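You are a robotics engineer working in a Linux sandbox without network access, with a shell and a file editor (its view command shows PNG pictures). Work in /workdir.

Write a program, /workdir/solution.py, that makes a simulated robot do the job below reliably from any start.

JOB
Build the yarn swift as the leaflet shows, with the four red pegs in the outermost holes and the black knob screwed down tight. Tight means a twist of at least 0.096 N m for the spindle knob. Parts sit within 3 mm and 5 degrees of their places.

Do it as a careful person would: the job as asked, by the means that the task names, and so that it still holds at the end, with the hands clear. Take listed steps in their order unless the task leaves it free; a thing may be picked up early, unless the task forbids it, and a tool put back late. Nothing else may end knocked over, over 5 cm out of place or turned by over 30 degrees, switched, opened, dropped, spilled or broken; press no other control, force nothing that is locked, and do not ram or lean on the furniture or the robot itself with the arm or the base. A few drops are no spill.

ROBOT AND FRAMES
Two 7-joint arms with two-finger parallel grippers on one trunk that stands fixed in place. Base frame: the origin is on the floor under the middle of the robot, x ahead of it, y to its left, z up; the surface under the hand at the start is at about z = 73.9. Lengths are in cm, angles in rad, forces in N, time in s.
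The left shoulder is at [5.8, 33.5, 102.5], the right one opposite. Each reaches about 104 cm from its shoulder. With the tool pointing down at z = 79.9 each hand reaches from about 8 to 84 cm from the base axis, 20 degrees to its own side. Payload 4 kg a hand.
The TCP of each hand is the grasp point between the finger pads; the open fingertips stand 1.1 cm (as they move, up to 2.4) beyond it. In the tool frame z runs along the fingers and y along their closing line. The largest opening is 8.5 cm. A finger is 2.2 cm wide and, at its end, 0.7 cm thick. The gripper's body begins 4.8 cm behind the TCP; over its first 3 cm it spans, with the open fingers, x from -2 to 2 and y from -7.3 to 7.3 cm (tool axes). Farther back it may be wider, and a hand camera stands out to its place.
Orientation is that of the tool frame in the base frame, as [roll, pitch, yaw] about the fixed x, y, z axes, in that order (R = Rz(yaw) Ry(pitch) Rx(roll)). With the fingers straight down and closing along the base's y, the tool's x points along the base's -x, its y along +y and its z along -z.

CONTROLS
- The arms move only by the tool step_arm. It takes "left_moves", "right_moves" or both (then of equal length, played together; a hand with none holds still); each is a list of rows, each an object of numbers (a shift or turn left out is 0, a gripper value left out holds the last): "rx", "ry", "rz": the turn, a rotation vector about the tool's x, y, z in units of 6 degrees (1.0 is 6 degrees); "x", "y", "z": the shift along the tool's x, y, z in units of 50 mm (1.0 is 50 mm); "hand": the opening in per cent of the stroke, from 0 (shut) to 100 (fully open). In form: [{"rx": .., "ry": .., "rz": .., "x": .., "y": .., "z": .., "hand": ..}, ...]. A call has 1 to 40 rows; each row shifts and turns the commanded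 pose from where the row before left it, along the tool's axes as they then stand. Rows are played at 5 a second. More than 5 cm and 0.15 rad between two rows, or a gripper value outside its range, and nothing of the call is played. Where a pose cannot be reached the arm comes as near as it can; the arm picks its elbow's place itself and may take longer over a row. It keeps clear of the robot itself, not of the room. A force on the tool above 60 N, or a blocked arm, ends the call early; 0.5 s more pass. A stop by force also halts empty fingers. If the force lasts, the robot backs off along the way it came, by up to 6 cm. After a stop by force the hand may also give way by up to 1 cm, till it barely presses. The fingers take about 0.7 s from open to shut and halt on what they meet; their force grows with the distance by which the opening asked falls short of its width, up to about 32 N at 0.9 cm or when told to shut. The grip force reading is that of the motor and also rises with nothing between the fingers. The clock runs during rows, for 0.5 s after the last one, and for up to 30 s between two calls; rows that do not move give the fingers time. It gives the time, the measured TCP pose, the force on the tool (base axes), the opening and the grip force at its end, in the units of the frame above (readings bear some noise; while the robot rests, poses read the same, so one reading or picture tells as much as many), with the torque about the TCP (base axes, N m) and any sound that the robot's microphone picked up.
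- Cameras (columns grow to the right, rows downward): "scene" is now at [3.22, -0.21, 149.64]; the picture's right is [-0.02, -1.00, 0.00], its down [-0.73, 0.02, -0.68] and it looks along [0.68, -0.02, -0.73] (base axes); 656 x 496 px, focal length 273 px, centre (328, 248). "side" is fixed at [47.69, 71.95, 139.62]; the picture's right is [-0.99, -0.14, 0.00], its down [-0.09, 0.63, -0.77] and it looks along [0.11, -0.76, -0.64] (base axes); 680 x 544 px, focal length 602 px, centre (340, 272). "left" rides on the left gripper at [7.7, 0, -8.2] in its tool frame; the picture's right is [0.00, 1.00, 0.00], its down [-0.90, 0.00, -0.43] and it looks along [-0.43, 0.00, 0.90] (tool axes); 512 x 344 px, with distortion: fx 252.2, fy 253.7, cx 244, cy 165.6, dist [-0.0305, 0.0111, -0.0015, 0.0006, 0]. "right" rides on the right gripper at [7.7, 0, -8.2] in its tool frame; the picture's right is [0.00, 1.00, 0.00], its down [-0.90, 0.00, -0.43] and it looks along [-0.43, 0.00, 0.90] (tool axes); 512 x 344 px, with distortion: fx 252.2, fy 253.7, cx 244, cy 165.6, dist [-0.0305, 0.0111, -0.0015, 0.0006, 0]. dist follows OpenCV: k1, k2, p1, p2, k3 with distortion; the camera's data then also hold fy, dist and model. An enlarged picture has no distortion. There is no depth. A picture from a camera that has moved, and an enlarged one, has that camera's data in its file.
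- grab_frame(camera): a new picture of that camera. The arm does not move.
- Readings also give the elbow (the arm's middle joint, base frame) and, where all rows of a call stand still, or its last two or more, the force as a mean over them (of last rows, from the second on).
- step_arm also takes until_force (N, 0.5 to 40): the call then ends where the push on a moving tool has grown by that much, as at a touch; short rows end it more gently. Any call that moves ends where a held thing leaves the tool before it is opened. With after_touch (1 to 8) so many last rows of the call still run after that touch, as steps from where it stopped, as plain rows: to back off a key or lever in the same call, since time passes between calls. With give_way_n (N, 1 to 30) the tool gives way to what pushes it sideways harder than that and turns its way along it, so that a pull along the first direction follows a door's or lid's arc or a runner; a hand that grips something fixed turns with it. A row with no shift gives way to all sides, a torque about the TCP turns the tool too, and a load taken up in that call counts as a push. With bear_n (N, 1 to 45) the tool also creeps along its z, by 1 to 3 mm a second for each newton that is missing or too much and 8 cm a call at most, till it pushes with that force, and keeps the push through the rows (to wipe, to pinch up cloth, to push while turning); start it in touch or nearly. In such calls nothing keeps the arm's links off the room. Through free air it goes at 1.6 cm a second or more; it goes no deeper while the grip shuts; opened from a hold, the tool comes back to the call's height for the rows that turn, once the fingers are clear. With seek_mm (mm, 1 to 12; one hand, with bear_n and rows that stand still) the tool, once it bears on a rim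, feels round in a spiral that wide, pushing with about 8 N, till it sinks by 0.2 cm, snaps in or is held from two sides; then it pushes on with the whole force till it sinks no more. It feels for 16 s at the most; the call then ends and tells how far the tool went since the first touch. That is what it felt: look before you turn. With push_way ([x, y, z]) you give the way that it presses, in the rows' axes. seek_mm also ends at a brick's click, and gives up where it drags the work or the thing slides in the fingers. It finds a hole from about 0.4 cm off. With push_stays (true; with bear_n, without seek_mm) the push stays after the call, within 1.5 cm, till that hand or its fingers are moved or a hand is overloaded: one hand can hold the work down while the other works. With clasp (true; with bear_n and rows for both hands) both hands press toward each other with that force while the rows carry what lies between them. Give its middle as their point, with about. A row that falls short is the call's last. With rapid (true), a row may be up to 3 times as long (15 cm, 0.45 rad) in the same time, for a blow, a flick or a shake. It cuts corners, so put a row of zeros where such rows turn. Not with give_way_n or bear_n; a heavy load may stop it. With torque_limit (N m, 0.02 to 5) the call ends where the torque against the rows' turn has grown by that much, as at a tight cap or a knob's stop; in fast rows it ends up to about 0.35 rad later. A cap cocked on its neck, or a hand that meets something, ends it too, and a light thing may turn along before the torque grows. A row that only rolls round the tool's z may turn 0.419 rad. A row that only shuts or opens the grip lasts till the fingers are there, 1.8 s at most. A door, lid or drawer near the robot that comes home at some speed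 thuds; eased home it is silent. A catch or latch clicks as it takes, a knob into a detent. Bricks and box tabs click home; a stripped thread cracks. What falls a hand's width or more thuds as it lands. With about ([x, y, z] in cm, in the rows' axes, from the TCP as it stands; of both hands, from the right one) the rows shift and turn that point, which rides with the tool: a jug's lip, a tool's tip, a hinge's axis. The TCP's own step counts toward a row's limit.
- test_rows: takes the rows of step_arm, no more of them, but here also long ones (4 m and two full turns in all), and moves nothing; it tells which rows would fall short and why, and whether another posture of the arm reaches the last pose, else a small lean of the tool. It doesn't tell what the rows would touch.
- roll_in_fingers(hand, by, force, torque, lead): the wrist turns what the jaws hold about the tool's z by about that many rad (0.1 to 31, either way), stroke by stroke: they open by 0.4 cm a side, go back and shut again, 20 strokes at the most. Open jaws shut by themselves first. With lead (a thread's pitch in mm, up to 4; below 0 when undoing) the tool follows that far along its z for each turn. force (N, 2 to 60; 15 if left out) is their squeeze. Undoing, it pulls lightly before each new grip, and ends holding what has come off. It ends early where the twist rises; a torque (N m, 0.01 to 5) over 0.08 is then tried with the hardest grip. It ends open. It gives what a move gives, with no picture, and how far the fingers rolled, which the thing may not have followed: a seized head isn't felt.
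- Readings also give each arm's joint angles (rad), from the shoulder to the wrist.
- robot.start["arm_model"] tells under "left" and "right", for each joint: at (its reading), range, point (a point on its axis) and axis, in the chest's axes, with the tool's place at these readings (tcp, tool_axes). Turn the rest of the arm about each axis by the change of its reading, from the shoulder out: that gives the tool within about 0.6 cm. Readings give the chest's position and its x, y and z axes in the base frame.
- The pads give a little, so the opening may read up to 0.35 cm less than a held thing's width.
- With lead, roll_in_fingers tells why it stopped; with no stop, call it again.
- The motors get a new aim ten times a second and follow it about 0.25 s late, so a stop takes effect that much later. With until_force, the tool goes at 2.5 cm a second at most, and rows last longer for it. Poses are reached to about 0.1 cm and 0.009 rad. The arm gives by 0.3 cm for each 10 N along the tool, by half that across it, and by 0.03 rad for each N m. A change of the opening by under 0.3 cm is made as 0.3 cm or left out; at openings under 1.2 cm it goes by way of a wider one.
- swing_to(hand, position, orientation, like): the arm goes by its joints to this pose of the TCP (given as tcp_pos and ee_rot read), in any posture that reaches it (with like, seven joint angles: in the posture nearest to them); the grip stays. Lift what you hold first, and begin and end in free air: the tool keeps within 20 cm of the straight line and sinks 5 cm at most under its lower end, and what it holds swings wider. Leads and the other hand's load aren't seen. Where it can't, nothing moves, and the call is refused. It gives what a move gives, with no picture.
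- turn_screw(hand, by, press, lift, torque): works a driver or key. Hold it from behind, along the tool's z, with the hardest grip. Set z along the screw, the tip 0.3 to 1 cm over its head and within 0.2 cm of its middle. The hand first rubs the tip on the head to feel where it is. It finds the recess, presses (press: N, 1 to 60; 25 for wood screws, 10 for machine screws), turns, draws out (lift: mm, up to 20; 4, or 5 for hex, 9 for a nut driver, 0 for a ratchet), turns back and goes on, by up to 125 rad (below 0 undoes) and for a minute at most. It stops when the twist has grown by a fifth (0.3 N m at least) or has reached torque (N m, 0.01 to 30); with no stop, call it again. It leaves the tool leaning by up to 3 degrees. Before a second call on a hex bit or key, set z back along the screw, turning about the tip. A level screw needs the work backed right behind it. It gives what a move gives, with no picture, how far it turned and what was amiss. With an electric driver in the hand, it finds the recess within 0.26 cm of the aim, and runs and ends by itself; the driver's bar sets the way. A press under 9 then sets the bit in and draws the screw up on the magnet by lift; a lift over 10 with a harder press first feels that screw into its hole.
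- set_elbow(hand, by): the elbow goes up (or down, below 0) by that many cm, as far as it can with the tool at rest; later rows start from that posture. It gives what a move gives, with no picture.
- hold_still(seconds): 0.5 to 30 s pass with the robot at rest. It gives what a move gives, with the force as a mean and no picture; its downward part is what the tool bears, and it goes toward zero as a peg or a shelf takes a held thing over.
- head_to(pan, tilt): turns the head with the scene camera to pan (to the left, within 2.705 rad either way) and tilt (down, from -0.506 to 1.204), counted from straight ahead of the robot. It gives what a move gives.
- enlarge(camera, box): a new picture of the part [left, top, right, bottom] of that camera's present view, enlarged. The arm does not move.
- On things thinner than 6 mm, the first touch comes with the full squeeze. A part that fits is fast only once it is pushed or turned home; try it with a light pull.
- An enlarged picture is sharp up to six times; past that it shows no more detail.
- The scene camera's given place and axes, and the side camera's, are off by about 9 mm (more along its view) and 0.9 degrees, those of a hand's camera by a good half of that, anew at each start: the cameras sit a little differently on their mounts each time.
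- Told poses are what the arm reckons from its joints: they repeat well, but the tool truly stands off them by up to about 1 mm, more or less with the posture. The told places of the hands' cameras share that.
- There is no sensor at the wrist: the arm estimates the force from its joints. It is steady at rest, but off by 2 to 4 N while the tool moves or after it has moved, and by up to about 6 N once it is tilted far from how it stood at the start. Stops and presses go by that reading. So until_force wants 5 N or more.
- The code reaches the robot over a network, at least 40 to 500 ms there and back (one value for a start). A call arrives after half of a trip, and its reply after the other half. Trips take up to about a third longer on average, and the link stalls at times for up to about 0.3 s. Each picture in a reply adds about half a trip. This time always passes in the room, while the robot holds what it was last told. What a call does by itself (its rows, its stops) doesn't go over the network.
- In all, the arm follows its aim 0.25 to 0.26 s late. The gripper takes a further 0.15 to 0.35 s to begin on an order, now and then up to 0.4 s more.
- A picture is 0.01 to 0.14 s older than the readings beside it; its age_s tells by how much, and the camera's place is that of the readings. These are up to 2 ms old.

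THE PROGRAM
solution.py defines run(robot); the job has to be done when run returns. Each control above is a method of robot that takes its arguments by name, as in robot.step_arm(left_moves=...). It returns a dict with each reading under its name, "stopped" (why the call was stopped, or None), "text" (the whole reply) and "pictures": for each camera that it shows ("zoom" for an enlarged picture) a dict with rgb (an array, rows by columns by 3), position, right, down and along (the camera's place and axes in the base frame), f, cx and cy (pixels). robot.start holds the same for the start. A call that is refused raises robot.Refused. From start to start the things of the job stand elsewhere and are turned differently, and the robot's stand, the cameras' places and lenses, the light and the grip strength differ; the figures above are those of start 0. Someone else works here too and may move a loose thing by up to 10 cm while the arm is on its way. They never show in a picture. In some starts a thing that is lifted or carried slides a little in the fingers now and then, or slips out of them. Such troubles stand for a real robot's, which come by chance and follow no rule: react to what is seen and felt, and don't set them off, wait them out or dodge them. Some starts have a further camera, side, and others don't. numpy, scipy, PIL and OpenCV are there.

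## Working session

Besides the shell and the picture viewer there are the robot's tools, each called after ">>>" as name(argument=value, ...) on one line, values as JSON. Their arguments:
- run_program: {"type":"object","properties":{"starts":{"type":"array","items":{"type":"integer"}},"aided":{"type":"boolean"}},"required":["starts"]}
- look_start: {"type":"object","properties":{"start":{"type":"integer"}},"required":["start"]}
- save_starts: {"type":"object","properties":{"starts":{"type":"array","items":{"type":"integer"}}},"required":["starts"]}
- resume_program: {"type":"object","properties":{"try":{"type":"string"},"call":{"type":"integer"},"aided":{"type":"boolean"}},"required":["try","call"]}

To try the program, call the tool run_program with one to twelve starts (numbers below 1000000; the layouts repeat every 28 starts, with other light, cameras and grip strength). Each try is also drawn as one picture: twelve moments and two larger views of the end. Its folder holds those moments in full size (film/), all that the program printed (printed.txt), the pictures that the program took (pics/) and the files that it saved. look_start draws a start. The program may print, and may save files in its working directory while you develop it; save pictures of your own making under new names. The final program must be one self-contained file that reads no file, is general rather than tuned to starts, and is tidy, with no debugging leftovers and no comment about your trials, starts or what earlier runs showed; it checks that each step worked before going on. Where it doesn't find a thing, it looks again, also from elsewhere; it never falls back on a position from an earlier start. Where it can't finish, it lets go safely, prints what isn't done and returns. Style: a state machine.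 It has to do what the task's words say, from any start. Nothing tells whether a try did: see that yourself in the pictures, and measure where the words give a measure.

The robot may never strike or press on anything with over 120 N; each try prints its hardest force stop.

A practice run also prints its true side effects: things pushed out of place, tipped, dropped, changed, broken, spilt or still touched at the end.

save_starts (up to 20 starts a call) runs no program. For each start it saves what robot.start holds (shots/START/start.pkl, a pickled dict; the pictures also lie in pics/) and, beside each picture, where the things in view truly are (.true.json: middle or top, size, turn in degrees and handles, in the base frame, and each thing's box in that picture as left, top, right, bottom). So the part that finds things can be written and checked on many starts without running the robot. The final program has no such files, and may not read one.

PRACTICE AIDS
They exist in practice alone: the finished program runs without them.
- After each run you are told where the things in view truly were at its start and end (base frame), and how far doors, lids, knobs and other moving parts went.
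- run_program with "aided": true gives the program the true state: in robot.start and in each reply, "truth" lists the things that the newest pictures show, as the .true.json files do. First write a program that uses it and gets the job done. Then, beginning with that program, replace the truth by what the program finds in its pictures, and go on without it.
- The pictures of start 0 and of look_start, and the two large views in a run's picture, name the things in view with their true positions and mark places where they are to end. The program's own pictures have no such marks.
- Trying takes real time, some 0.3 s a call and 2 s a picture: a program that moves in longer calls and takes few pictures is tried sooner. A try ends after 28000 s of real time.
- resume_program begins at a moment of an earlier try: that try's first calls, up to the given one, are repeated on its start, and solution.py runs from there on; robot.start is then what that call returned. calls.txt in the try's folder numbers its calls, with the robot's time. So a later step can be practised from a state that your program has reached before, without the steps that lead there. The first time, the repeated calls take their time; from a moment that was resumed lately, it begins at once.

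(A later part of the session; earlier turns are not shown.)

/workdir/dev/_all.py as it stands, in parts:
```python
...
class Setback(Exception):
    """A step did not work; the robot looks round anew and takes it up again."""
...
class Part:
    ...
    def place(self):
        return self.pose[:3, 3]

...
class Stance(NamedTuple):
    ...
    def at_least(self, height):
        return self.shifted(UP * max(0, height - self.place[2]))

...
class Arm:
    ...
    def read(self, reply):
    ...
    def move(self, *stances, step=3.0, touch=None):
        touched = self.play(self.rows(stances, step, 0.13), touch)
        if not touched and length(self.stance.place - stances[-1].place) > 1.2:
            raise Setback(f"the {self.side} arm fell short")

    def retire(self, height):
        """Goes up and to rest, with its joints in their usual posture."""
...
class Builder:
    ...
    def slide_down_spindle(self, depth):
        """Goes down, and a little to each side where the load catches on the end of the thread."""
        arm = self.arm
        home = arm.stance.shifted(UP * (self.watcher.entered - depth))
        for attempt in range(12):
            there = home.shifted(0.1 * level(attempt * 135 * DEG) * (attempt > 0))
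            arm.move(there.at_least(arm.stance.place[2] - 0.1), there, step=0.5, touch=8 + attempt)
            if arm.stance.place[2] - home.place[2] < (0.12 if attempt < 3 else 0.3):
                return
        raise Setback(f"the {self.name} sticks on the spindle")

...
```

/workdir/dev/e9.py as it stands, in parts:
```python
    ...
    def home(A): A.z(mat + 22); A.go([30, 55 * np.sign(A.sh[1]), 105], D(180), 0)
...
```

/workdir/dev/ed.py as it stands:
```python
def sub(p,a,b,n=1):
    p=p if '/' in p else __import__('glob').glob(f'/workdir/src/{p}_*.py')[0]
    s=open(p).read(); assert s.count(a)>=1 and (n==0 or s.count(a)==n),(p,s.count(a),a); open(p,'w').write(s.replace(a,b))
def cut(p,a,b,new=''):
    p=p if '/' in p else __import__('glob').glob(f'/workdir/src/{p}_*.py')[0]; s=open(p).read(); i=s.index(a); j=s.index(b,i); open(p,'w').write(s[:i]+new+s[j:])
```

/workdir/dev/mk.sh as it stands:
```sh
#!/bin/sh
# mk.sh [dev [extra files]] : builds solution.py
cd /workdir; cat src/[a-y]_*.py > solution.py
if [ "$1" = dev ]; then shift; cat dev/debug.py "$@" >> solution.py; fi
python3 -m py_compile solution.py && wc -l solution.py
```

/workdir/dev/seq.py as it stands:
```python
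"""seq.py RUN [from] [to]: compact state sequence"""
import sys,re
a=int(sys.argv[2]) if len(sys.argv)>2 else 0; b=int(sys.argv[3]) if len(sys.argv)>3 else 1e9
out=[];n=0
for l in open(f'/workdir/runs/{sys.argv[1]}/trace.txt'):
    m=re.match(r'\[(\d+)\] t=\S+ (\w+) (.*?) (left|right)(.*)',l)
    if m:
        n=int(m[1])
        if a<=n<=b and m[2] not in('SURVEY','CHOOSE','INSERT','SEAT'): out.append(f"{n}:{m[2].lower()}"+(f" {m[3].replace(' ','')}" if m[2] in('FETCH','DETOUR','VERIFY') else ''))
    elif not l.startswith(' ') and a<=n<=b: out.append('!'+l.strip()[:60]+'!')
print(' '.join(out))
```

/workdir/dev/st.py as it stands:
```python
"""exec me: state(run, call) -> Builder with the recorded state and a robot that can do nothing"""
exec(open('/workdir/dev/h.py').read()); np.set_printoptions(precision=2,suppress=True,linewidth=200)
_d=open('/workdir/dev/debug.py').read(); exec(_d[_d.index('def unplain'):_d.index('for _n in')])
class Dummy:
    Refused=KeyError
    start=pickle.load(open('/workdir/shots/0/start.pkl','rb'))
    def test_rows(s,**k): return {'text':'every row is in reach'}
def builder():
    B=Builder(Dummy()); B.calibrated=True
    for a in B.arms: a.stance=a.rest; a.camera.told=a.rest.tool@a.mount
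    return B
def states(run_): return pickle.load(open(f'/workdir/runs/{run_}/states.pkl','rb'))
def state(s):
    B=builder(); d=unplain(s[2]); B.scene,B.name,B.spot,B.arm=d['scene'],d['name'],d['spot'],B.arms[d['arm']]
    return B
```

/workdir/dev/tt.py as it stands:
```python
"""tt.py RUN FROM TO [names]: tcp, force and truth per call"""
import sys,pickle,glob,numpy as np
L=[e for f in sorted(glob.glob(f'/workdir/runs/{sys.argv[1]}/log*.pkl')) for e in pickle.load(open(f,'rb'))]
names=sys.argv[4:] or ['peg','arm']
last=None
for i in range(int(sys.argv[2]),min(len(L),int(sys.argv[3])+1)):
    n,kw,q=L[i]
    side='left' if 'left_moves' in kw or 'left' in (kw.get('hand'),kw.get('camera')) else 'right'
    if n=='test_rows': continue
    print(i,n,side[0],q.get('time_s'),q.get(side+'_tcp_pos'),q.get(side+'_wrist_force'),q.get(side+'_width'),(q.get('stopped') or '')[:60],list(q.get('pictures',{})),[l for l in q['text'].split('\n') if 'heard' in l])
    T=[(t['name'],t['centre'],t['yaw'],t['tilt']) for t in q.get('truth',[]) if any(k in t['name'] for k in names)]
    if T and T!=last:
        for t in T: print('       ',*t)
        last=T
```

```bash
cd /workdir && python3 - <<'E'
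exec(open('/workdir/dev/ed.py').read())
sub('f','''            raise Setback(f"the {self.side} arm fell short")
''','''            raise Setback(f"the {self.side} arm fell short")
        return touched
''')
sub('k','''            arm.move(there.at_least(arm.stance.place[2] - 0.1), there, step=0.5, touch=8 + attempt)
            if arm.stance.place[2] - home.place[2] < (0.12 if attempt < 3 else 0.3):
''','''            caught = arm.move(there.at_least(arm.stance.place[2] - 0.1), there, step=0.5, touch=8 + attempt)
            if not caught or arm.stance.place[2] - home.place[2] < (0.12 if attempt < 3 else 0.3):
''')
E
for s in 173 181 182; do python3 dev/seq.py 041_start$s 0 1300 | cut -c1-1700; echo; done
```

```text
0:calibrate 65:fetch foot 73:set_down 102:fetch collar 110:line_up 155:verify collar 175:fetch pale 184:line_up !INJECTED DROP pale at [50.64 16.93 86.68] call 189! !line_up: the pale is not in the hand! 189:recover 208:fetch pale 221:turn_over 239:line_up 281:verify pale 300:fetch dark 308:line_up !INJECTED DROP dark at [ 50.1  -26.75  86.68] call 312! !line_up: the dark is not in the hand! 312:recover 328:fetch dark 336:line_up 380:verify dark 398:fetch knob 406:line_up !INJECTED DROP knob at [ 58.11 -22.53  86.79] call 411! !line_up: the knob is not in the hand! 411:recover 428:fetch knob 436:line_up !line_up: the hand cannot set the knob down! 436:recover 437:set_down 461:fetch knob 469:line_up 515:verify knob 531:tighten 559:fetch peg1 569:line_up 630:verify peg1 647:fetch peg2 657:line_up !INJECTED DROP peg at [53.84 15.05 86.95] call 662! !line_up: the peg is not in the hand! 662:recover 679:fetch peg2 690:line_up 752:verify peg2 769:fetch peg3 784:line_up 850:verify peg3 866:detour peg4 876:fetch peg4 889:set_down 916:fetch peg4 924:line_up 986:verify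 peg4 !The yarn swift is built.!

0:calibrate 62:fetch foot 69:set_down !INJECTED DROP foot at [65.4  30.76 82.88] call 74! !set_down: still held after the injected drop! 74:recover 93:fetch collar 101:line_up !INJECTED DROP collar at [75.14 -5.3  85.5 ] call 106! !line_up: the collar is not in the hand! 106:recover 124:fetch collar 131:line_up 180:verify collar 200:fetch pale 208:line_up 247:verify pale 266:fetch dark 275:line_up 322:verify dark 341:fetch knob 349:line_up !INJECTED DROP knob at [81.15 -5.07 86.31] call 353! !line_up: the knob is not in the hand! 353:recover 367:detour knob 387:fetch knob 395:set_down 419:detour knob 429:fetch knob 441:set_down 465:fetch knob 472:line_up !line_up: the foot is not seen clearly! 487:recover 491:set_down 519:fetch knob 526:line_up 569:verify knob 585:tighten 615:fetch peg1 626:line_up !INJECTED DROP peg at [75.63 43.76 85.93] call 630! !line_up: the peg is not in the hand! 630:recover 654:fetch peg1 664:line_up 728:verify peg1 745:fetch peg2 760:line_up 845:verify peg2 862:fetch peg3 873:line_up 943:verify peg3 959:detour peg4 966:push 1023:detour peg4 1030:push 1090:detour peg4 1097:push 1147:detour peg4 1155:push 1217:detour peg4 1224:push 1280:detour peg4 1288:push

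0:calibrate 67:fetch collar 74:line_up 117:verify collar 137:fetch pale 146:line_up 190:verify pale 209:fetch dark 218:line_up !line_up: the dark is not in the hand! 221:recover 237:fetch dark 246:line_up 302:verify dark 320:fetch knob 328:line_up 371:verify knob 387:tighten 417:fetch peg1 432:line_up !INJECTED DROP peg at [61.4  38.93 89.46] call 437! !line_up: the peg is not in the hand! 437:recover 452:fetch peg1 468:line_up 538:verify peg1 555:fetch peg2 571:line_up 634:verify peg2 651:fetch peg3 !fetch: the hand met something above the peg 3! 663:recover 675:fetch peg3 !fetch: the hand met something above the peg 3! 681:recover 693:fetch peg3 702:line_up 761:line_up 821:verify peg3 837:detour peg4 844:push 894:detour peg4 901:push 951:detour peg4 958:push 1007:detour peg4 1014:push 1063:detour peg4 1070:push 1119:detour peg4 1126:push 1175:verify peg1 !verify: the peg 1 is not seated! 1182:recover 1191:verify peg2 !verify: the peg 2 is not seated! 1197:recover 1207:verify peg3 !verify: the peg 3 is not seated! 1213:recover 1240:fetch peg1 !fetch: the peg 1 is not where it was! 1246:recover 1270:fetch peg1 1277:line_up
```

```bash
cd /workdir && python3 dev/tt.py 041_start182 1150 1175 peg arm | cut -c1-200 | grep -v "test_rows\|enlarge" | head -70
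```

```text
1159 step_arm l 1459.7 [73.91, 8.04, 85.78] [1.0, -0.7, 0.6] 0.0  [] []
        pale swift arm [64.4, 6.3, 79.6] -146.0 0
        dark swift arm [64.4, 6.3, 79.6] 126.0 0
        red swift peg [67.2, 38.8, 77.1] -83.0 92
        red swift peg [48.5, -4.6, 83.5] 106.0 0
        red swift peg [75.8, -9.2, 83.5] -173.0 0
        red swift peg [53.0, 21.8, 83.5] 107.0 0
1160 step_arm l 1461.2 [73.81, 8.05, 85.74] [-0.2, 0.5, 0.3] 0.0  [] []
1161 step_arm l 1464.5 [73.8, 8.03, 81.68] [0.9, 0.3, 1.5] 0.0  [] []
1162 step_arm l 1473.3 [66.91, 16.27, 81.75] [-0.2, -1.2, 0.2] 0.0  [] ['heard: thud, thud']
        pale swift arm [64.4, 6.5, 79.6] -89.0 0
        dark swift arm [64.4, 6.5, 79.6] -179.0 0
        red swift peg [67.1, 38.8, 77.1] -83.0 92
        red swift peg [156.5, -32.9, 2.1] 128.0 88
        red swift peg [66.4, -2.9, 75.8] -43.0 90
        red swift peg [40.0, -10.4, 75.2] 160.0 90
1163 step_arm l 1477.6 [64.3, 16.68, 81.75] [0.1, 0.4, 1.5] 0.0  [] ['heard: thud']
        pale swift arm [64.3, 6.5, 79.6] -70.0 0
        dark swift arm [64.3, 6.5, 79.6] -159.0 0
        red swift peg [67.1, 38.8, 77.1] -83.0 92
        red swift peg [162.4, -29.9, 1.2] -56.0 90
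        red swift peg [66.4, -2.9, 75.8] -43.0 90
        red swift peg [40.0, -10.4, 75.2] 160.0 90
1164 step_arm l 1479.1 [64.36, 16.7, 85.33] [-0.7, -0.3, -0.5] 0.0  [] []
1165 step_arm l 1480.6 [64.33, 16.67, 88.73] [0.8, -0.5, 0.9] 0.0  [] []
1166 step_arm l 1482.4 [64.31, 16.64, 93.88] [0.6, -0.2, 0.6] 0.0  [] []
1168 step_arm l 1486.7 [29.97, 54.86, 105.27] [-0.4, 0.5, 0.7] 0.0  [] []
```

```bash
cd /workdir && sed -i 's/^DROP_P = .*/DROP_P = dict(foot=0.1, collar=0.4, pale=0.1, dark=0.2, knob=0.5, peg=0.4)/' dev/x_drop.py && dev/mk.sh dev dev/x_drop.py && rm -rf dev/src_042 && cp -r src dev/src_042 && timeout 500 python3 dev/p1.py 0 5 9 | cut -c1-300; df -h /workdir | tail -1
```

```text
2364 solution.py
0 foot[-1, 12] l-8/-8 c1.1 | collar r-8/-8 c3.2 W0/26/35 | pale l-8/-8 c3.9 W-15/40/32 | dark l0/0 c3.4 W-5/26/32 | knob r-8/-8 c1.1 W-10/26/35 | screw 59 | peg1 l-15/-15 c1.1 W-30/26/15 | peg2 l-15/-15 c1.0 W30/26/47 | peg3 l-15/-15 c1.1 W10/26/27 | peg4 l-15/-15 c0.8 W0/26/29 2.4s
5 foot[-1, 12] r0/0 c1.0 | collar r0/0 c2.3 W-10/26/37 | pale l0/0 c1.9 W-15/40/35 | dark r0/0 c3.8 W-5/26/34 | knob r0/0 c0.8 W-10/26/37 | screw 59 | peg1 l-15/-15 c1.1 W20/33/15 | peg2 l-15/-15 c1.0 W30/26/51 | peg3 l-15/-15 c1.0 W10/26/31 | peg4 l-15/-15 c0.8 W0/26/33 2.6s
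9 foot[-1, 12] l-8/-8 c1.0 | collar r-28/-28 c6.9 W0/26/33 | pale l0/0 c2.3 W-25/40/20 | dark l0/0 c3.5 W-25/33/21 | knob l-22/-22 c3.2 W20/33/20 | screw 61 | peg1 l-15/-15 c1.1 W-30/47/8 | peg2 l-15/-15 c0.9 W0/26/38 | peg3 l-15/-15 c1.1 W10/26/18 | peg4 l-15/-15 c0.7 W-10/33/23 2.0s
/dev/vda        252G   29G   53G  36% /
```

>>> run_program(starts=[196,197,199,200,202,203,205,207,209,211,213,215], aided=true)

```text
start 196: the program ran to its end; ended at 1960 s after 1659 calls; force stops 0; side effects: none; picture: runs/042_start196/film.png
truly, at the start (base frame, cm): swift foot middle [67.4, -1.4, 78.0], turned -96.0 degrees; bearing collar middle [60.8, -29.8, 75.3], turned -61.0 degrees; pale swift arm middle [50.0, 12.4, 75.4], turned 82.0 degrees; dark swift arm middle [53.6, -18.7, 75.4], turned -96.0 degrees; red swift peg middle [68.8, 33.0, 79.0], turned -96.0 degrees; red swift peg middle [74.5, 32.4, 79.0], turned -96.0 degrees; red swift peg middle [68.2, 27.3, 79.0], turned -96.0 degrees; red swift peg middle [73.9, 26.7, 79.0], turned -96.0 degrees; spindle knob middle [58.3, -34.8, 75.9], turned -104.0 degrees; green project tray middle [61.4, -0.8, 74.9], turned -96.0 degrees
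truly, at the end (base frame, cm): swift foot middle [61.2, 10.1, 78.0], turned -110.0 degrees; bearing collar middle [61.2, 10.2, 77.6], turned -25.0 degrees; pale swift arm middle [61.2, 10.2, 79.2], turned -167.0 degrees; dark swift arm middle [61.2, 10.2, 79.2], turned 102.0 degrees; red swift peg middle [57.2, 28.9, 83.1], turned -9.0 degrees; red swift peg middle [42.5, 5.9, 83.1], turned 90.0 degrees; red swift peg middle [65.2, -8.5, 83.1], turned -69.0 degrees; red swift peg middle [79.8, 14.5, 83.1], turned -58.0 degrees; spindle knob middle [61.2, 10.1, 81.6], turned 145.0 degrees
INJECTED DROP collar at [ 60.82 -17.41  85.46] call 121
line_up: the collar is not in the hand
fetch: the collar is not in the hand
INJECTED DROP pale at [50.48 15.77 86.75] call 252
line_up: the pale is not in the hand
INJECTED DROP knob at [59.78 -9.9  86.55] call 424
line_up: the knob is not in the hand
line_up: the foot is not seen clearly
INJECTED DROP peg at [68.22  9.71 89.22] call 1069
line_up: the peg is not in the hand
INJECTED DROP peg at [65.8   3.38 84.26] call 1357
set_down: the peg is not in the hand
line_up: the pale is not seen clearly
The yarn swift is built.

start 197: the program ran to its end; ended at 1417 s after 955 calls; force stops 0; side effects: none; picture: runs/042_start197/film.png
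truly, at the start (base frame, cm): swift foot middle [67.3, -11.6, 78.8], turned -98.0 degrees; bearing collar middle [64.5, -33.8, 76.0], turned -43.0 degrees; pale swift arm middle [53.0, 9.9, 76.1], turned 81.0 degrees; dark swift arm middle [52.9, -28.6, 76.1], turned -98.0 degrees; red swift peg middle [69.8, 23.1, 79.8], turned -98.0 degrees; red swift peg middle [75.6, 22.3, 79.8], turned -98.0 degrees; red swift peg middle [69.1, 17.3, 79.8], turned -98.0 degrees; red swift peg middle [74.8, 16.6, 79.8], turned -98.0 degrees; spindle knob middle [59.8, -44.3, 76.7], turned -79.0 degrees; green project tray middle [61.4, -10.8, 75.7], turned -98.0 degrees
truly, at the end (base frame, cm): swift foot middle [61.9, 2.6, 78.8], turned -97.0 degrees; bearing collar middle [61.9, 2.6, 78.3], turned 3.0 degrees; pale swift arm middle [62.0, 2.6, 80.0], turned -147.0 degrees; dark swift arm middle [62.0, 2.6, 79.9], turned -58.0 degrees; red swift peg middle [45.8, -7.9, 83.9], turned -55.0 degrees; red swift peg middle [51.7, 18.9, 83.9], turned -82.0 degrees; red swift peg middle [72.3, -13.7, 83.9], turned -81.0 degrees; red swift peg middle [78.2, 13.0, 83.9], turned -81.0 degrees; spindle knob middle [61.9, 2.6, 82.4], turned -127.0 degrees
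INJECTED DROP peg at [65.18 22.36 87.74] call 555
line_up: the peg is not in the hand
The yarn swift is built.

start 199: the program ran to its end; ended at 1165 s after 805 calls; force stops 0; side effects: none; picture: runs/042_start199/film.png
truly, at the start (base frame, cm): swift foot middle [62.7, -1.1, 78.6], turned -101.0 degrees; bearing collar middle [52.6, -25.6, 75.8], turned 77.0 degrees; pale swift arm middle [48.5, 20.9, 75.9], turned -101.0 degrees; dark swift arm middle [47.4, -17.5, 75.9], turned -101.0 degrees; red swift peg middle [67.2, 33.6, 79.6], turned -101.0 degrees; red swift peg middle [72.9, 32.5, 79.6], turned -101.0 degrees; red swift peg middle [66.1, 27.9, 79.6], turned -101.0 degrees; red swift peg middle [71.8, 26.8, 79.6], turned -101.0 degrees; spindle knob middle [61.8, -27.4, 76.5], turned 126.0 degrees; green project tray middle [56.8, 0.0, 75.5], turned -101.0 degrees
truly, at the end (base frame, cm): swift foot middle [62.6, -1.0, 78.6], turned -115.0 degrees; bearing collar middle [62.5, -1.0, 78.1], turned 62.0 degrees; pale swift arm middle [62.6, -1.0, 79.8], turned -69.0 degrees; dark swift arm middle [62.6, -1.1, 79.7], turned -159.0 degrees; red swift peg middle [44.5, -8.1, 83.7], turned -170.0 degrees; red swift peg middle [55.5, 17.0, 83.8], turned -106.0 degrees; red swift peg middle [80.7, 5.9, 83.7], turned -111.0 degrees; red swift peg middle [69.6, -19.1, 83.8], turned -160.0 degrees; spindle knob middle [62.6, -1.0, 82.3], turned -9.0 degrees
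The yarn swift is built.

start 200: the program ran to its end; ended at 1454 s after 1082 calls; force stops 0; side effects: none; picture: runs/042_start200/film.png
truly, at the start (base frame, cm): swift foot middle [62.0, -11.8, 78.2], turned -93.0 degrees; bearing collar middle [58.3, -34.3, 75.5], turned 38.0 degrees; pale swift arm middle [45.4, 7.6, 75.6], turned -93.0 degrees; dark swift arm middle [49.1, -29.3, 75.6], turned -93.0 degrees; red swift peg middle [61.8, 22.1, 79.1], turned -93.0 degrees; red swift peg middle [67.4, 21.8, 79.1], turned -93.0 degrees; red swift peg middle [61.5, 16.5, 79.1], turned -93.0 degrees; red swift peg middle [67.1, 16.2, 79.1], turned -93.0 degrees; spindle knob middle [53.4, -46.6, 76.1], turned -179.0 degrees; green project tray middle [56.0, -11.4, 75.1], turned -93.0 degrees
truly, at the end (base frame, cm): swift foot middle [55.6, 0.5, 78.2], turned -95.0 degrees; bearing collar middle [55.7, 0.5, 77.7], turned 79.0 degrees; pale swift arm middle [55.6, 0.5, 79.3], turned -72.0 degrees; dark swift arm middle [55.6, 0.4, 79.3], turned -162.0 degrees; red swift peg middle [73.5, 6.1, 83.1], turned -94.0 degrees; red swift peg middle [37.7, -5.3, 83.1], turned -83.0 degrees; red swift peg middle [50.0, 18.4, 83.2], turned 132.0 degrees; red swift peg middle [61.2, -17.4, 83.2], turned -154.0 degrees; spindle knob middle [55.6, 0.5, 81.7], turned -109.0 degrees
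INJECTED DROP knob at [55.21 -9.24 86.62] call 333
line_up: the knob is not in the hand
line_up: the foot is not seen clearly
INJECTED DROP peg at [51.96  8.05 86.85] call 706
line_up: the peg is not in the hand
line_up: the hand cannot set the peg 4 down
The yarn swift is built.

start 202: the program ran to its end; ended at 1022 s after 897 calls; force stops 0; side effects: none; picture: runs/042_start202/film.png
truly, at the start (base frame, cm): swift foot middle [60.5, 17.3, 77.7], turned -87.0 degrees; bearing collar middle [64.7, -6.7, 74.9], turned 17.0 degrees; pale swift arm middle [41.4, 35.1, 75.0], turned -87.0 degrees; dark swift arm middle [49.6, -2.1, 75.0], turned -87.0 degrees; red swift peg middle [56.4, 51.9, 78.6], turned -87.0 degrees; red swift peg middle [62.2, 52.2, 78.6], turned -87.0 degrees; red swift peg middle [56.7, 46.1, 78.6], turned -87.0 degrees; red swift peg middle [62.5, 46.4, 78.6], turned -87.0 degrees; spindle knob middle [65.3, -12.8, 75.6], turned -110.0 degrees
truly, at the end (base frame, cm): swift foot middle [60.7, 17.5, 77.7], turned -98.0 degrees; bearing collar middle [60.7, 17.5, 77.2], turned 6.0 degrees; pale swift arm middle [60.8, 17.5, 78.8], turned -52.0 degrees; dark swift arm middle [60.7, 17.5, 78.8], turned 38.0 degrees; red swift peg middle [45.6, 5.5, 82.8], turned -147.0 degrees; red swift peg middle [72.7, 2.4, 82.8], turned -98.0 degrees; red swift peg middle [75.9, 29.5, 82.8], turned -97.0 degrees; red swift peg middle [48.8, 32.7, 82.8], turned -170.0 degrees; spindle knob middle [60.7, 17.5, 81.3], turned 169.0 degrees
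INJECTED DROP peg at [64.61 33.74 86.12] call 648
line_up: the peg is not in the hand
The yarn swift is built.

start 203: the program ran to its end; ended at 2105 s after 1797 calls; force stops 0; side effects: wj peg1 on the floor; picture: runs/042_start203/film.png
truly, at the start (base frame, cm): swift foot middle [64.8, -2.2, 78.5], turned -100.0 degrees; bearing collar middle [60.0, -25.8, 75.8], turned 140.0 degrees; pale swift arm middle [49.3, 16.0, 75.9], turned -100.0 degrees; dark swift arm middle [50.0, -18.3, 75.9], turned -100.0 degrees; red swift peg middle [68.3, 31.6, 79.4], turned -100.0 degrees; red swift peg middle [73.9, 30.6, 79.4], turned -100.0 degrees; red swift peg middle [67.3, 26.0, 79.4], turned -100.0 degrees; red swift peg middle [72.9, 25.0, 79.4], turned -100.0 degrees; spindle knob middle [55.5, -43.8, 75.9], turned 49.0 degrees; green project tray middle [58.8, -1.2, 75.4], turned -100.0 degrees
truly, at the end (base frame, cm): swift foot middle [64.7, -2.2, 78.5], turned -112.0 degrees; bearing collar middle [64.7, -2.2, 78.0], turned 133.0 degrees; pale swift arm middle [64.7, -2.2, 79.6], turned -57.0 degrees; dark swift arm middle [64.7, -2.2, 79.6], turned -147.0 degrees; red swift peg middle [31.6, -3.3, 1.3], turned 65.0 degrees; red swift peg middle [71.8, -22.1, 75.3], turned -9.0 degrees; red swift peg middle [78.5, -2.0, 75.3], turned 151.0 degrees; red swift peg middle [80.6, 8.0, 83.4], turned 150.0 degrees; spindle knob middle [64.7, -2.2, 82.0], turned -46.0 degrees
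INJECTED DROP dark at [59.4  -7.9  86.85] call 227
line_up: the dark is not in the hand
fetch: the dark is not where it was
fetch: the dark is not where it was
fetch: the dark is not where it was
detour: the dark is not where it was
fetch: the dark is not where it was
fetch: the dark is not where it was
fetch: the dark is not where it was
fetch: the dark is not where it was
survey: not found: dark
INJECTED DROP peg at [71.8  11.3  89.29] call 976
line_up: the peg is not in the hand
INJECTED DROP peg at [52.97 14.76 87.92] call 1112
line_up: the peg is not in the hand
verify: the peg 1 is not seated
verify: the peg 2 is not seated
verify: the peg 3 is not seated
survey: not found: peg 4
survey: not found: peg 4
survey: not found: peg 4
survey: not found: peg 4
survey: not found: peg 4
survey: not found: peg 4
survey: not found: peg 4
survey: not found: peg 4
survey: not found: peg 4
survey: not found: peg 4
survey: not found: peg 4
Not done: seating the peg 2, seating the peg 3, seating the peg 4

start 205: the program ran to its end; ended at 1217 s after 832 calls; force stops 0; side effects: none; picture: runs/042_start205/film.png
truly, at the start (base frame, cm): swift foot middle [74.4, 14.7, 77.2], turned -87.0 degrees; bearing collar middle [73.7, -16.5, 74.4], turned 154.0 degrees; pale swift arm middle [55.2, 32.3, 74.5], turned -87.0 degrees; dark swift arm middle [63.6, -4.8, 74.5], turned -87.0 degrees; red swift peg middle [70.1, 49.2, 78.2], turned -87.0 degrees; red swift peg middle [75.9, 49.5, 78.2], turned -87.0 degrees; red swift peg middle [70.5, 43.4, 78.2], turned -87.0 degrees; red swift peg middle [76.3, 43.7, 78.2], turned -87.0 degrees; spindle knob middle [71.8, -10.6, 75.1], turned 107.0 degrees
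truly, at the end (base frame, cm): swift foot middle [66.3, 26.2, 77.2], turned -95.0 degrees; bearing collar middle [66.2, 26.2, 76.7], turned 93.0 degrees; pale swift arm middle [66.2, 26.2, 78.4], turned -61.0 degrees; dark swift arm middle [66.2, 26.2, 78.3], turned 29.0 degrees; red swift peg middle [49.4, 16.7, 82.3], turned -87.0 degrees; red swift peg middle [75.5, 9.4, 82.3], turned -87.0 degrees; red swift peg middle [83.0, 35.6, 82.3], turned -86.0 degrees; red swift peg middle [56.9, 43.1, 82.3], turned -85.0 degrees; spindle knob middle [66.3, 26.2, 80.8], turned 5.0 degrees
INJECTED DROP collar at [ 72.56 -14.91  84.8 ] call 113
line_up: the collar is not in the hand
The yarn swift is built.

start 207: the program ran to its end; ended at 1060 s after 883 calls; force stops 0; side effects: none; picture: runs/042_start207/film.png
truly, at the start (base frame, cm): swift foot middle [63.3, -0.1, 77.3], turned -87.0 degrees; bearing collar middle [63.9, -23.8, 74.6], turned -167.0 degrees; pale swift arm middle [44.5, 17.1, 74.7], turned -87.0 degrees; dark swift arm middle [52.6, -19.0, 74.7], turned -87.0 degrees; red swift peg middle [59.0, 33.5, 78.2], turned -87.0 degrees; red swift peg middle [64.6, 33.8, 78.2], turned -87.0 degrees; red swift peg middle [59.4, 27.9, 78.2], turned -87.0 degrees; red swift peg middle [65.0, 28.2, 78.2], turned -87.0 degrees; spindle knob middle [69.3, -38.4, 75.2], turned -3.0 degrees; green project tray middle [57.3, -0.4, 74.2], turned -87.0 degrees
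truly, at the end (base frame, cm): swift foot middle [63.3, 0.3, 77.3], turned -103.0 degrees; bearing collar middle [63.3, 0.2, 76.8], turned -172.0 degrees; pale swift arm middle [63.3, 0.3, 78.4], turned -59.0 degrees; dark swift arm middle [63.3, 0.3, 78.4], turned -149.0 degrees; red swift peg middle [79.3, 10.1, 82.2], turned -86.0 degrees; red swift peg middle [73.0, -15.7, 82.3], turned -86.0 degrees; red swift peg middle [47.3, -9.4, 82.2], turned -156.0 degrees; red swift peg middle [53.6, 16.4, 82.2], turned -90.0 degrees; spindle knob middle [63.3, 0.3, 80.8], turned 156.0 degrees
INJECTED DROP collar at [ 63.84 -19.09  84.43] call 79
line_up: the collar is not in the hand
INJECTED DROP knob at [ 68.96 -36.04  85.51] call 319
line_up: the knob is not in the hand
INJECTED DROP peg at [63.16 26.66 85.22] call 782
line_up: the peg is not in the hand
The yarn swift is built.

start 209: the program ran to its end; ended at 1632 s after 1102 calls; force stops 0; side effects: none; picture: runs/042_start209/film.png
truly, at the start (base frame, cm): swift foot middle [74.9, 20.9, 78.0], turned -78.0 degrees; bearing collar middle [77.1, -10.5, 75.1], turned 98.0 degrees; pale swift arm middle [53.0, 36.0, 75.2], turned -78.0 degrees; dark swift arm middle [67.0, -0.5, 75.2], turned -78.0 degrees; red swift peg middle [65.6, 55.4, 79.0], turned -78.0 degrees; red swift peg middle [71.4, 56.6, 79.0], turned -78.0 degrees; red swift peg middle [66.8, 49.6, 79.0], turned -78.0 degrees; red swift peg middle [72.6, 50.8, 79.0], turned -78.0 degrees; spindle knob middle [81.8, -5.4, 75.8], turned -54.0 degrees
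truly, at the end (base frame, cm): swift foot middle [65.6, 31.3, 78.0], turned -88.0 degrees; bearing collar middle [65.6, 31.3, 77.5], turned 70.0 degrees; pale swift arm middle [65.7, 31.3, 79.2], turned -79.0 degrees; dark swift arm middle [65.7, 31.3, 79.2], turned 12.0 degrees; red swift peg middle [61.9, 50.7, 83.3], turned 114.0 degrees; red swift peg middle [46.3, 27.2, 83.2], turned -107.0 degrees; red swift peg middle [85.1, 35.3, 83.2], turned -106.0 degrees; red swift peg middle [69.6, 11.8, 83.3], turned -107.0 degrees; spindle knob middle [65.6, 31.3, 81.7], turned -127.0 degrees
INJECTED DROP collar at [76.22 -9.85 81.22] call 110
line_up: the collar is not in the hand
INJECTED DROP dark at [65.33 11.95 86.36] call 281
line_up: the dark is not in the hand
line_up: the foot is not seen clearly
INJECTED DROP peg at [75.93 46.38 89.37] call 576
line_up: the peg is not in the hand
The yarn swift is built.

start 211: the program ran to its end; ended at 1459 s after 970 calls; force stops 0; side effects: none; picture: runs/042_start211/film.png
truly, at the start (base frame, cm): swift foot middle [70.6, 18.6, 78.0], turned -77.0 degrees; bearing collar middle [80.9, -9.3, 75.3], turned -178.0 degrees; pale swift arm middle [49.1, 32.7, 75.4], turned -77.0 degrees; dark swift arm middle [63.1, -2.1, 75.4], turned -77.0 degrees; red swift peg middle [60.9, 51.4, 79.0], turned -77.0 degrees; red swift peg middle [66.5, 52.7, 79.0], turned -77.0 degrees; red swift peg middle [62.2, 45.8, 79.0], turned -77.0 degrees; red swift peg middle [67.7, 47.1, 79.0], turned -77.0 degrees; spindle knob middle [72.5, -17.4, 76.0], turned 130.0 degrees
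truly, at the end (base frame, cm): swift foot middle [70.4, 18.6, 78.0], turned -86.0 degrees; bearing collar middle [70.4, 18.7, 77.6], turned 157.0 degrees; pale swift arm middle [70.4, 18.7, 79.2], turned -41.0 degrees; dark swift arm middle [70.5, 18.7, 79.1], turned 49.0 degrees; red swift peg middle [83.0, 33.0, 83.0], turned -78.0 degrees; red swift peg middle [84.6, 6.1, 83.1], turned -77.0 degrees; red swift peg middle [57.9, 4.5, 83.0], turned -127.0 degrees; red swift peg middle [56.2, 31.3, 83.1], turned 35.0 degrees; spindle knob middle [70.4, 18.6, 81.6], turned -25.0 degrees
INJECTED DROP collar at [71.36 13.32 85.78] call 79
line_up: the collar is not in the hand
fetch: the collar is not in the hand
INJECTED DROP knob at [70.3  11.71 86.58] call 335
line_up: the knob is not in the hand
INJECTED DROP peg at [67.42 47.   84.63] call 722
line_up: the peg is not in the hand
The yarn swift is built.

start 213: the program ran to its end; ended at 3218 s after 2871 calls; force stops 0; side effects: none; picture: runs/042_start213/film.png
truly, at the start (base frame, cm): swift foot middle [70.0, 20.1, 77.6], turned -76.0 degrees; bearing collar middle [70.8, -6.3, 74.9], turned -32.0 degrees; pale swift arm middle [48.4, 33.7, 75.0], turned -76.0 degrees; dark swift arm middle [62.8, -0.5, 75.0], turned -76.0 degrees; red swift peg middle [59.8, 52.4, 78.5], turned -76.0 degrees; red swift peg middle [65.3, 53.7, 78.5], turned -76.0 degrees; red swift peg middle [61.1, 46.9, 78.5], turned -76.0 degrees; red swift peg middle [66.6, 48.3, 78.5], turned -76.0 degrees; spindle knob middle [72.6, -15.8, 75.5], turned 80.0 degrees; green project tray middle [64.1, 18.7, 74.5], turned -76.0 degrees
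truly, at the end (base frame, cm): swift foot middle [69.9, 20.1, 77.6], turned -82.0 degrees; bearing collar middle [70.0, 20.1, 77.1], turned -36.0 degrees; pale swift arm middle [70.0, 20.1, 78.7], turned 32.0 degrees; dark swift arm middle [70.0, 20.1, 78.7], turned 120.0 degrees; red swift peg middle [60.6, 36.3, 82.5], turned 178.0 degrees; red swift peg middle [85.9, 30.1, 82.5], turned 63.0 degrees; red swift peg middle [79.5, 3.8, 82.5], turned -49.0 degrees; red swift peg middle [65.4, 27.9, 75.0], turned 92.0 degrees; spindle knob middle [69.9, 20.1, 81.1], turned -135.0 degrees
truly, parts that move: bead organiser red lid turns from 0 (shut) to 110 (open) degrees: -0 at the start, -0 to -0 on the way, -0 at the end
fetch: the collar is not in the hand
INJECTED DROP knob at [71.09 -3.44 85.6 ] call 307
line_up: the knob is not in the hand
INJECTED DROP peg at [61.46 50.92 88.43] call 438
line_up: the peg is not in the hand
INJECTED DROP peg at [66.58 48.29 84.  ] call 573
line_up: the peg is not in the hand
verify: the peg 1 is not seated
push: there is no way to bring the peg 3 to its seat
detour: the peg 4 is not where it was
survey: not found: peg 4
survey: not found: peg 4
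detour: the peg 4 is not where it was
survey: not found: peg 4
survey: not found: peg 4
fetch: no hand can take the peg 4 where it is to go
survey: not found: peg 4
survey: not found: peg 4
survey: not found: peg 4
survey: not found: peg 4
survey: not found: peg 4
survey: not found: peg 4
survey: not found: peg 4
survey: not found: peg 4
survey: not found: peg 4
survey: not found: peg 4
survey: not found: peg 4
survey: not found: peg 4
fetch: the peg 4 is not where it was
Not done: seating the peg 4

start 215: the program ran to its end; ended at 1469 s after 1103 calls; force stops 0; side effects: none; picture: runs/042_start215/film.png
truly, at the start (base frame, cm): swift foot middle [71.6, 10.6, 79.0], turned -81.0 degrees; bearing collar middle [80.5, -22.4, 76.1], turned -111.0 degrees; pale swift arm middle [50.5, 26.6, 76.2], turned -81.0 degrees; dark swift arm middle [62.8, -10.2, 76.2], turned -81.0 degrees; red swift peg middle [63.9, 45.2, 80.0], turned -81.0 degrees; red swift peg middle [69.8, 46.1, 80.0], turned -81.0 degrees; red swift peg middle [64.9, 39.4, 80.0], turned -81.0 degrees; red swift peg middle [70.7, 40.3, 80.0], turned -81.0 degrees; spindle knob middle [58.3, -14.4, 76.8], turned 78.0 degrees; green project tray middle [65.7, 9.7, 75.8], turned -81.0 degrees
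truly, at the end (base frame, cm): swift foot middle [62.7, 21.2, 79.0], turned -91.0 degrees; bearing collar middle [62.7, 21.3, 78.5], turned -86.0 degrees; pale swift arm middle [62.8, 21.3, 80.2], turned -74.0 degrees; dark swift arm middle [62.7, 21.3, 80.1], turned 16.0 degrees; red swift peg middle [57.3, 40.1, 84.2], turned -59.0 degrees; red swift peg middle [81.5, 26.8, 84.2], turned -96.0 degrees; red swift peg middle [68.2, 2.4, 84.2], turned 91.0 degrees; red swift peg middle [43.8, 15.8, 84.2], turned 154.0 degrees; spindle knob middle [62.7, 21.2, 82.7], turned 54.0 degrees
fetch: the collar is not in the hand
INJECTED DROP collar at [ 79.84 -13.98  82.27] call 135
line_up: the collar is not in the hand
INJECTED DROP peg at [67.03 42.01 90.24] call 485
line_up: the peg is not in the hand
survey: not found: peg 1
INJECTED DROP peg at [60.48 33.42 87.52] call 638
line_up: the peg is not in the hand
INJECTED DROP peg at [71.15 33.1  80.92] call 911
set_down: the peg is not in the hand
line_up: the hand cannot set the peg 4 down
The yarn swift is built.
```

```bash
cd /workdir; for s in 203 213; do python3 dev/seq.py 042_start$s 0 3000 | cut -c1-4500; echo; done
```

```text
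0:calibrate 72:fetch collar 80:line_up 122:verify collar 142:fetch pale 151:line_up 194:verify pale 213:fetch dark 222:line_up !INJECTED DROP dark at [59.4  -7.9  86.85] call 227! !line_up: the dark is not in the hand! 227:recover 254:fetch dark !fetch: the dark is not where it was! 263:recover 278:fetch dark !fetch: the dark is not where it was! 285:recover 318:fetch dark !fetch: the dark is not where it was! 327:recover 350:detour dark !detour: the dark is not where it was! 358:recover 397:fetch dark !fetch: the dark is not where it was! 405:recover 444:fetch dark !fetch: the dark is not where it was! 452:recover 482:fetch dark !fetch: the dark is not where it was! 497:recover 521:fetch dark !fetch: the dark is not where it was! 529:recover !survey: not found: dark! 567:recover 588:fetch dark 596:line_up 640:verify dark 658:fetch knob 666:line_up 710:verify knob 726:tighten 755:fetch peg1 765:line_up 830:verify peg1 847:fetch peg2 861:line_up 940:verify peg2 957:fetch peg3 971:line_up !INJECTED DROP peg at [71.8  11.3  89.29] call 976! !line_up: the peg is not in the hand! 976:recover 991:fetch peg3 1002:line_up 1075:verify peg3 1092:fetch peg4 1107:line_up !INJECTED DROP peg at [52.97 14.76 87.92] call 1112! !line_up: the peg is not in the hand! 1112:recover 1125:verify peg1 !verify: the peg 1 is not seated! 1132:recover 1141:verify peg2 !verify: the peg 2 is not seated! 1148:recover 1158:verify peg3 !verify: the peg 3 is not seated! 1163:recover !survey: not found: peg 4! 1209:recover 1232:fetch peg1 1240:line_up 1305:verify peg1 1336:detour peg2 1344:push !survey: not found: peg 4! 1475:recover !survey: not found: peg 4! 1514:recover !survey: not found: peg 4! 1547:recover !survey: not found: peg 4! 1580:recover !survey: not found: peg 4! 1618:recover !survey: not found: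 peg 4! 1654:recover !survey: not found: peg 4! 1693:recover !survey: not found: peg 4! 1726:recover !survey: not found: peg 4! 1759:recover !survey: not found: peg 4! !Not done: seating the peg 2, seating the peg 3, seating the !

0:calibrate 63:fetch collar !fetch: the collar is not in the hand! 70:recover 88:fetch collar 95:line_up 139:verify collar 159:fetch pale 166:line_up 206:verify pale 225:fetch dark 233:line_up 276:verify dark 294:fetch knob 302:line_up !INJECTED DROP knob at [71.09 -3.44 85.6 ] call 307! !line_up: the knob is not in the hand! 307:recover 322:fetch knob 330:line_up 373:verify knob 389:tighten 418:fetch peg1 433:line_up !INJECTED DROP peg at [61.46 50.92 88.43] call 438! !line_up: the peg is not in the hand! 438:recover 454:fetch peg1 465:line_up 537:verify peg1 554:fetch peg2 569:line_up !INJECTED DROP peg at [66.58 48.29 84.  ] call 573! !line_up: the peg is not in the hand! 573:recover 598:fetch peg2 613:line_up 678:line_up 756:verify peg2 772:verify peg1 !verify: the peg 1 is not seated! 778:recover 791:fetch peg1 802:line_up 866:verify peg1 882:detour peg3 890:push 943:detour peg3 951:push 1008:detour peg3 1016:push 1068:detour peg3 1076:push 1129:detour peg3 1137:push 1212:detour peg3 1223:push !push: there is no way to bring the peg 3 to its seat! 1223:recover 1247:detour peg3 1255:push 1307:detour peg3 1315:push 1365:detour peg3 1373:push 1425:detour peg3 1433:push 1490:detour peg3 1498:push 1549:detour peg3 1557:push 1646:detour peg3 1654:push 1763:detour peg3 1774:fetch peg3 1782:set_down 1807:fetch peg3 1814:line_up 1882:verify peg3 1898:detour peg4 1906:push 1959:detour peg4 1970:push 2021:detour peg4 2032:push 2084:detour peg4 2092:push 2152:detour peg4 2167:push 2233:detour peg4 !detour: the peg 4 is not where it was! 2241:recover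 !survey: not found: peg 4! 2277:recover !survey: not found: peg 4! 2303:recover 2321:detour peg4 !detour: the peg 4 is not where it was! 2329:recover !survey: not found: peg 4! 2371:recover !survey: not found: peg 4! 2404:recover 2438:detour peg4 2450:fetch peg4 !fetch: no hand can take the peg 4 where it is to go! 2459:recover !survey: not found: peg 4! 2488:recover !survey: not found: peg 4! 2512:recover !survey: not found: peg 4! 2552:recover !survey: not found: peg 4! 2585:recover !survey: not found: peg 4! 2620:recover !survey: not found: peg 4! 2646:recover !survey: not found: peg 4! 2670:recover !survey: not found: peg 4! 2709:recover !survey: not found: peg 4! 2743:recover !survey: not found: peg 4! 2778:recover !survey: not found: peg 4! 2804:recover !survey: not found: peg 4! 2828:recover 2846:detour peg4 2860:fetch peg4 !fetch: the peg 4 is not where it was! !Not done: seating the peg 4!
```

```bash
cd /workdir && cat dev/ps.py dev/f.py; python3 dev/ps.py 042_start203 227 600 | cut -c1-260 | grep -i "dark" | head -40
```

```text
"""ps.py RUN FROM TO: belief and truth of the part at each push/detour"""
exec(open('/workdir/dev/st.py').read())
run_=sys.argv[1]; F=pickle.load(open(f'/workdir/runs/{run_}/fits.pkl','rb'))
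for s in states(run_):
    if s[1] in (sys.argv[4:] or ['push']) and int(sys.argv[2])<=s[0]<=int(sys.argv[3]):
        B=state(s); sc=B.scene; r=B.route(); T=[f for f in F if f['n']<=s[0]][-1]['truth']
        t=min((t for t in T if r.part.kind in t['name']),key=lambda t:length(r.part.middle-t['centre']),default=None)
        print(s[0],'cross',round(sc.cross_heading/DEG),r.part.middle,r.part.axis,'true',t and (t['centre'],t['tilt']),'to goal',len(r.transfers(r.part,r.goal)),'self',len(r.transfers(r.part,r.part)),'spot',B.spot and (B.spot.middle,B.spot.axis))
"""f.py RUN ids...: draws the recorded fits (a trailing r: refit with the present source). exec me for cases()/redo()."""
exec(open('/workdir/dev/h.py').read()); np.set_printoptions(precision=2)
import functools
@functools.lru_cache(3)
def chunk(run_,k): return pickle.load(open(f'/workdir/runs/{run_}/log{k:02d}.pkl','rb'))
def entry(run_,n): return chunk(run_,n//150)[n%150]
def thing(p): return Fingers(*p[1:]) if p[0]=='fingers' else Block(*p) if p[0]=='block' else new_part('collar',pose(),1) if p[0]=='stand' else new_part(*p)
def cases(*pats): return [dict(c,run=d.split('/')[-2],id=i) for r in pats for d in sorted(glob.glob(f'/workdir/runs/{r}/fits.pkl')) for i,c in enumerate(pickle.load(open(d,'rb')))]
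def unpack(c):
    vs=[]
    for n,told,name,err,fing in c['views']:
        pic=entry(c['run'],n)[2]['pictures']['zoom']
        vs.append(View({**pic,'rgb':cv2.imdecode(pic['png'],1)},types.SimpleNamespace(name=name,error=err,hidden_by=[thing(a) for a in fing]))); vs[-1].told=told
    return thing(c['part']),vs,[thing(h) for h in c['hid']]
def redo(c,**k):
    p,vs,hid=unpack(c); a=dict(shift=c['shift'],tilt=c['tilt'],axes=c['axes'],about=c['about'],hidden_by=hid,tries=c['tries']); a.update(k)
    return fit(p,vs,**a)
def show(cs,again=False,cols=3,W=640,last=False,**k):
    ims=[];lb=[]
    for c in cs:
        p,vs,hid=unpack(c); r=redo(c,**k) if again else thing(c['res'])
        for v in vs[-1:] if last else vs: ims.append(draw(v,[r],hid,k=2 if W>700 else 1)); lb.append(f"{c['run']} #{c['id']} [{c['n']}] {c['who']} {r.kind} q{r.quality or c['q']:.2f}")
    mont(ims,min(cols,len(ims)),W=W,labels=lb)
if sys.argv[0].endswith('/f.py'):
    C=cases(sys.argv[1]); show([C[int(x)] for x in sys.argv[2:] if x.isdigit()],'r' in sys.argv,last='l' in sys.argv)
```

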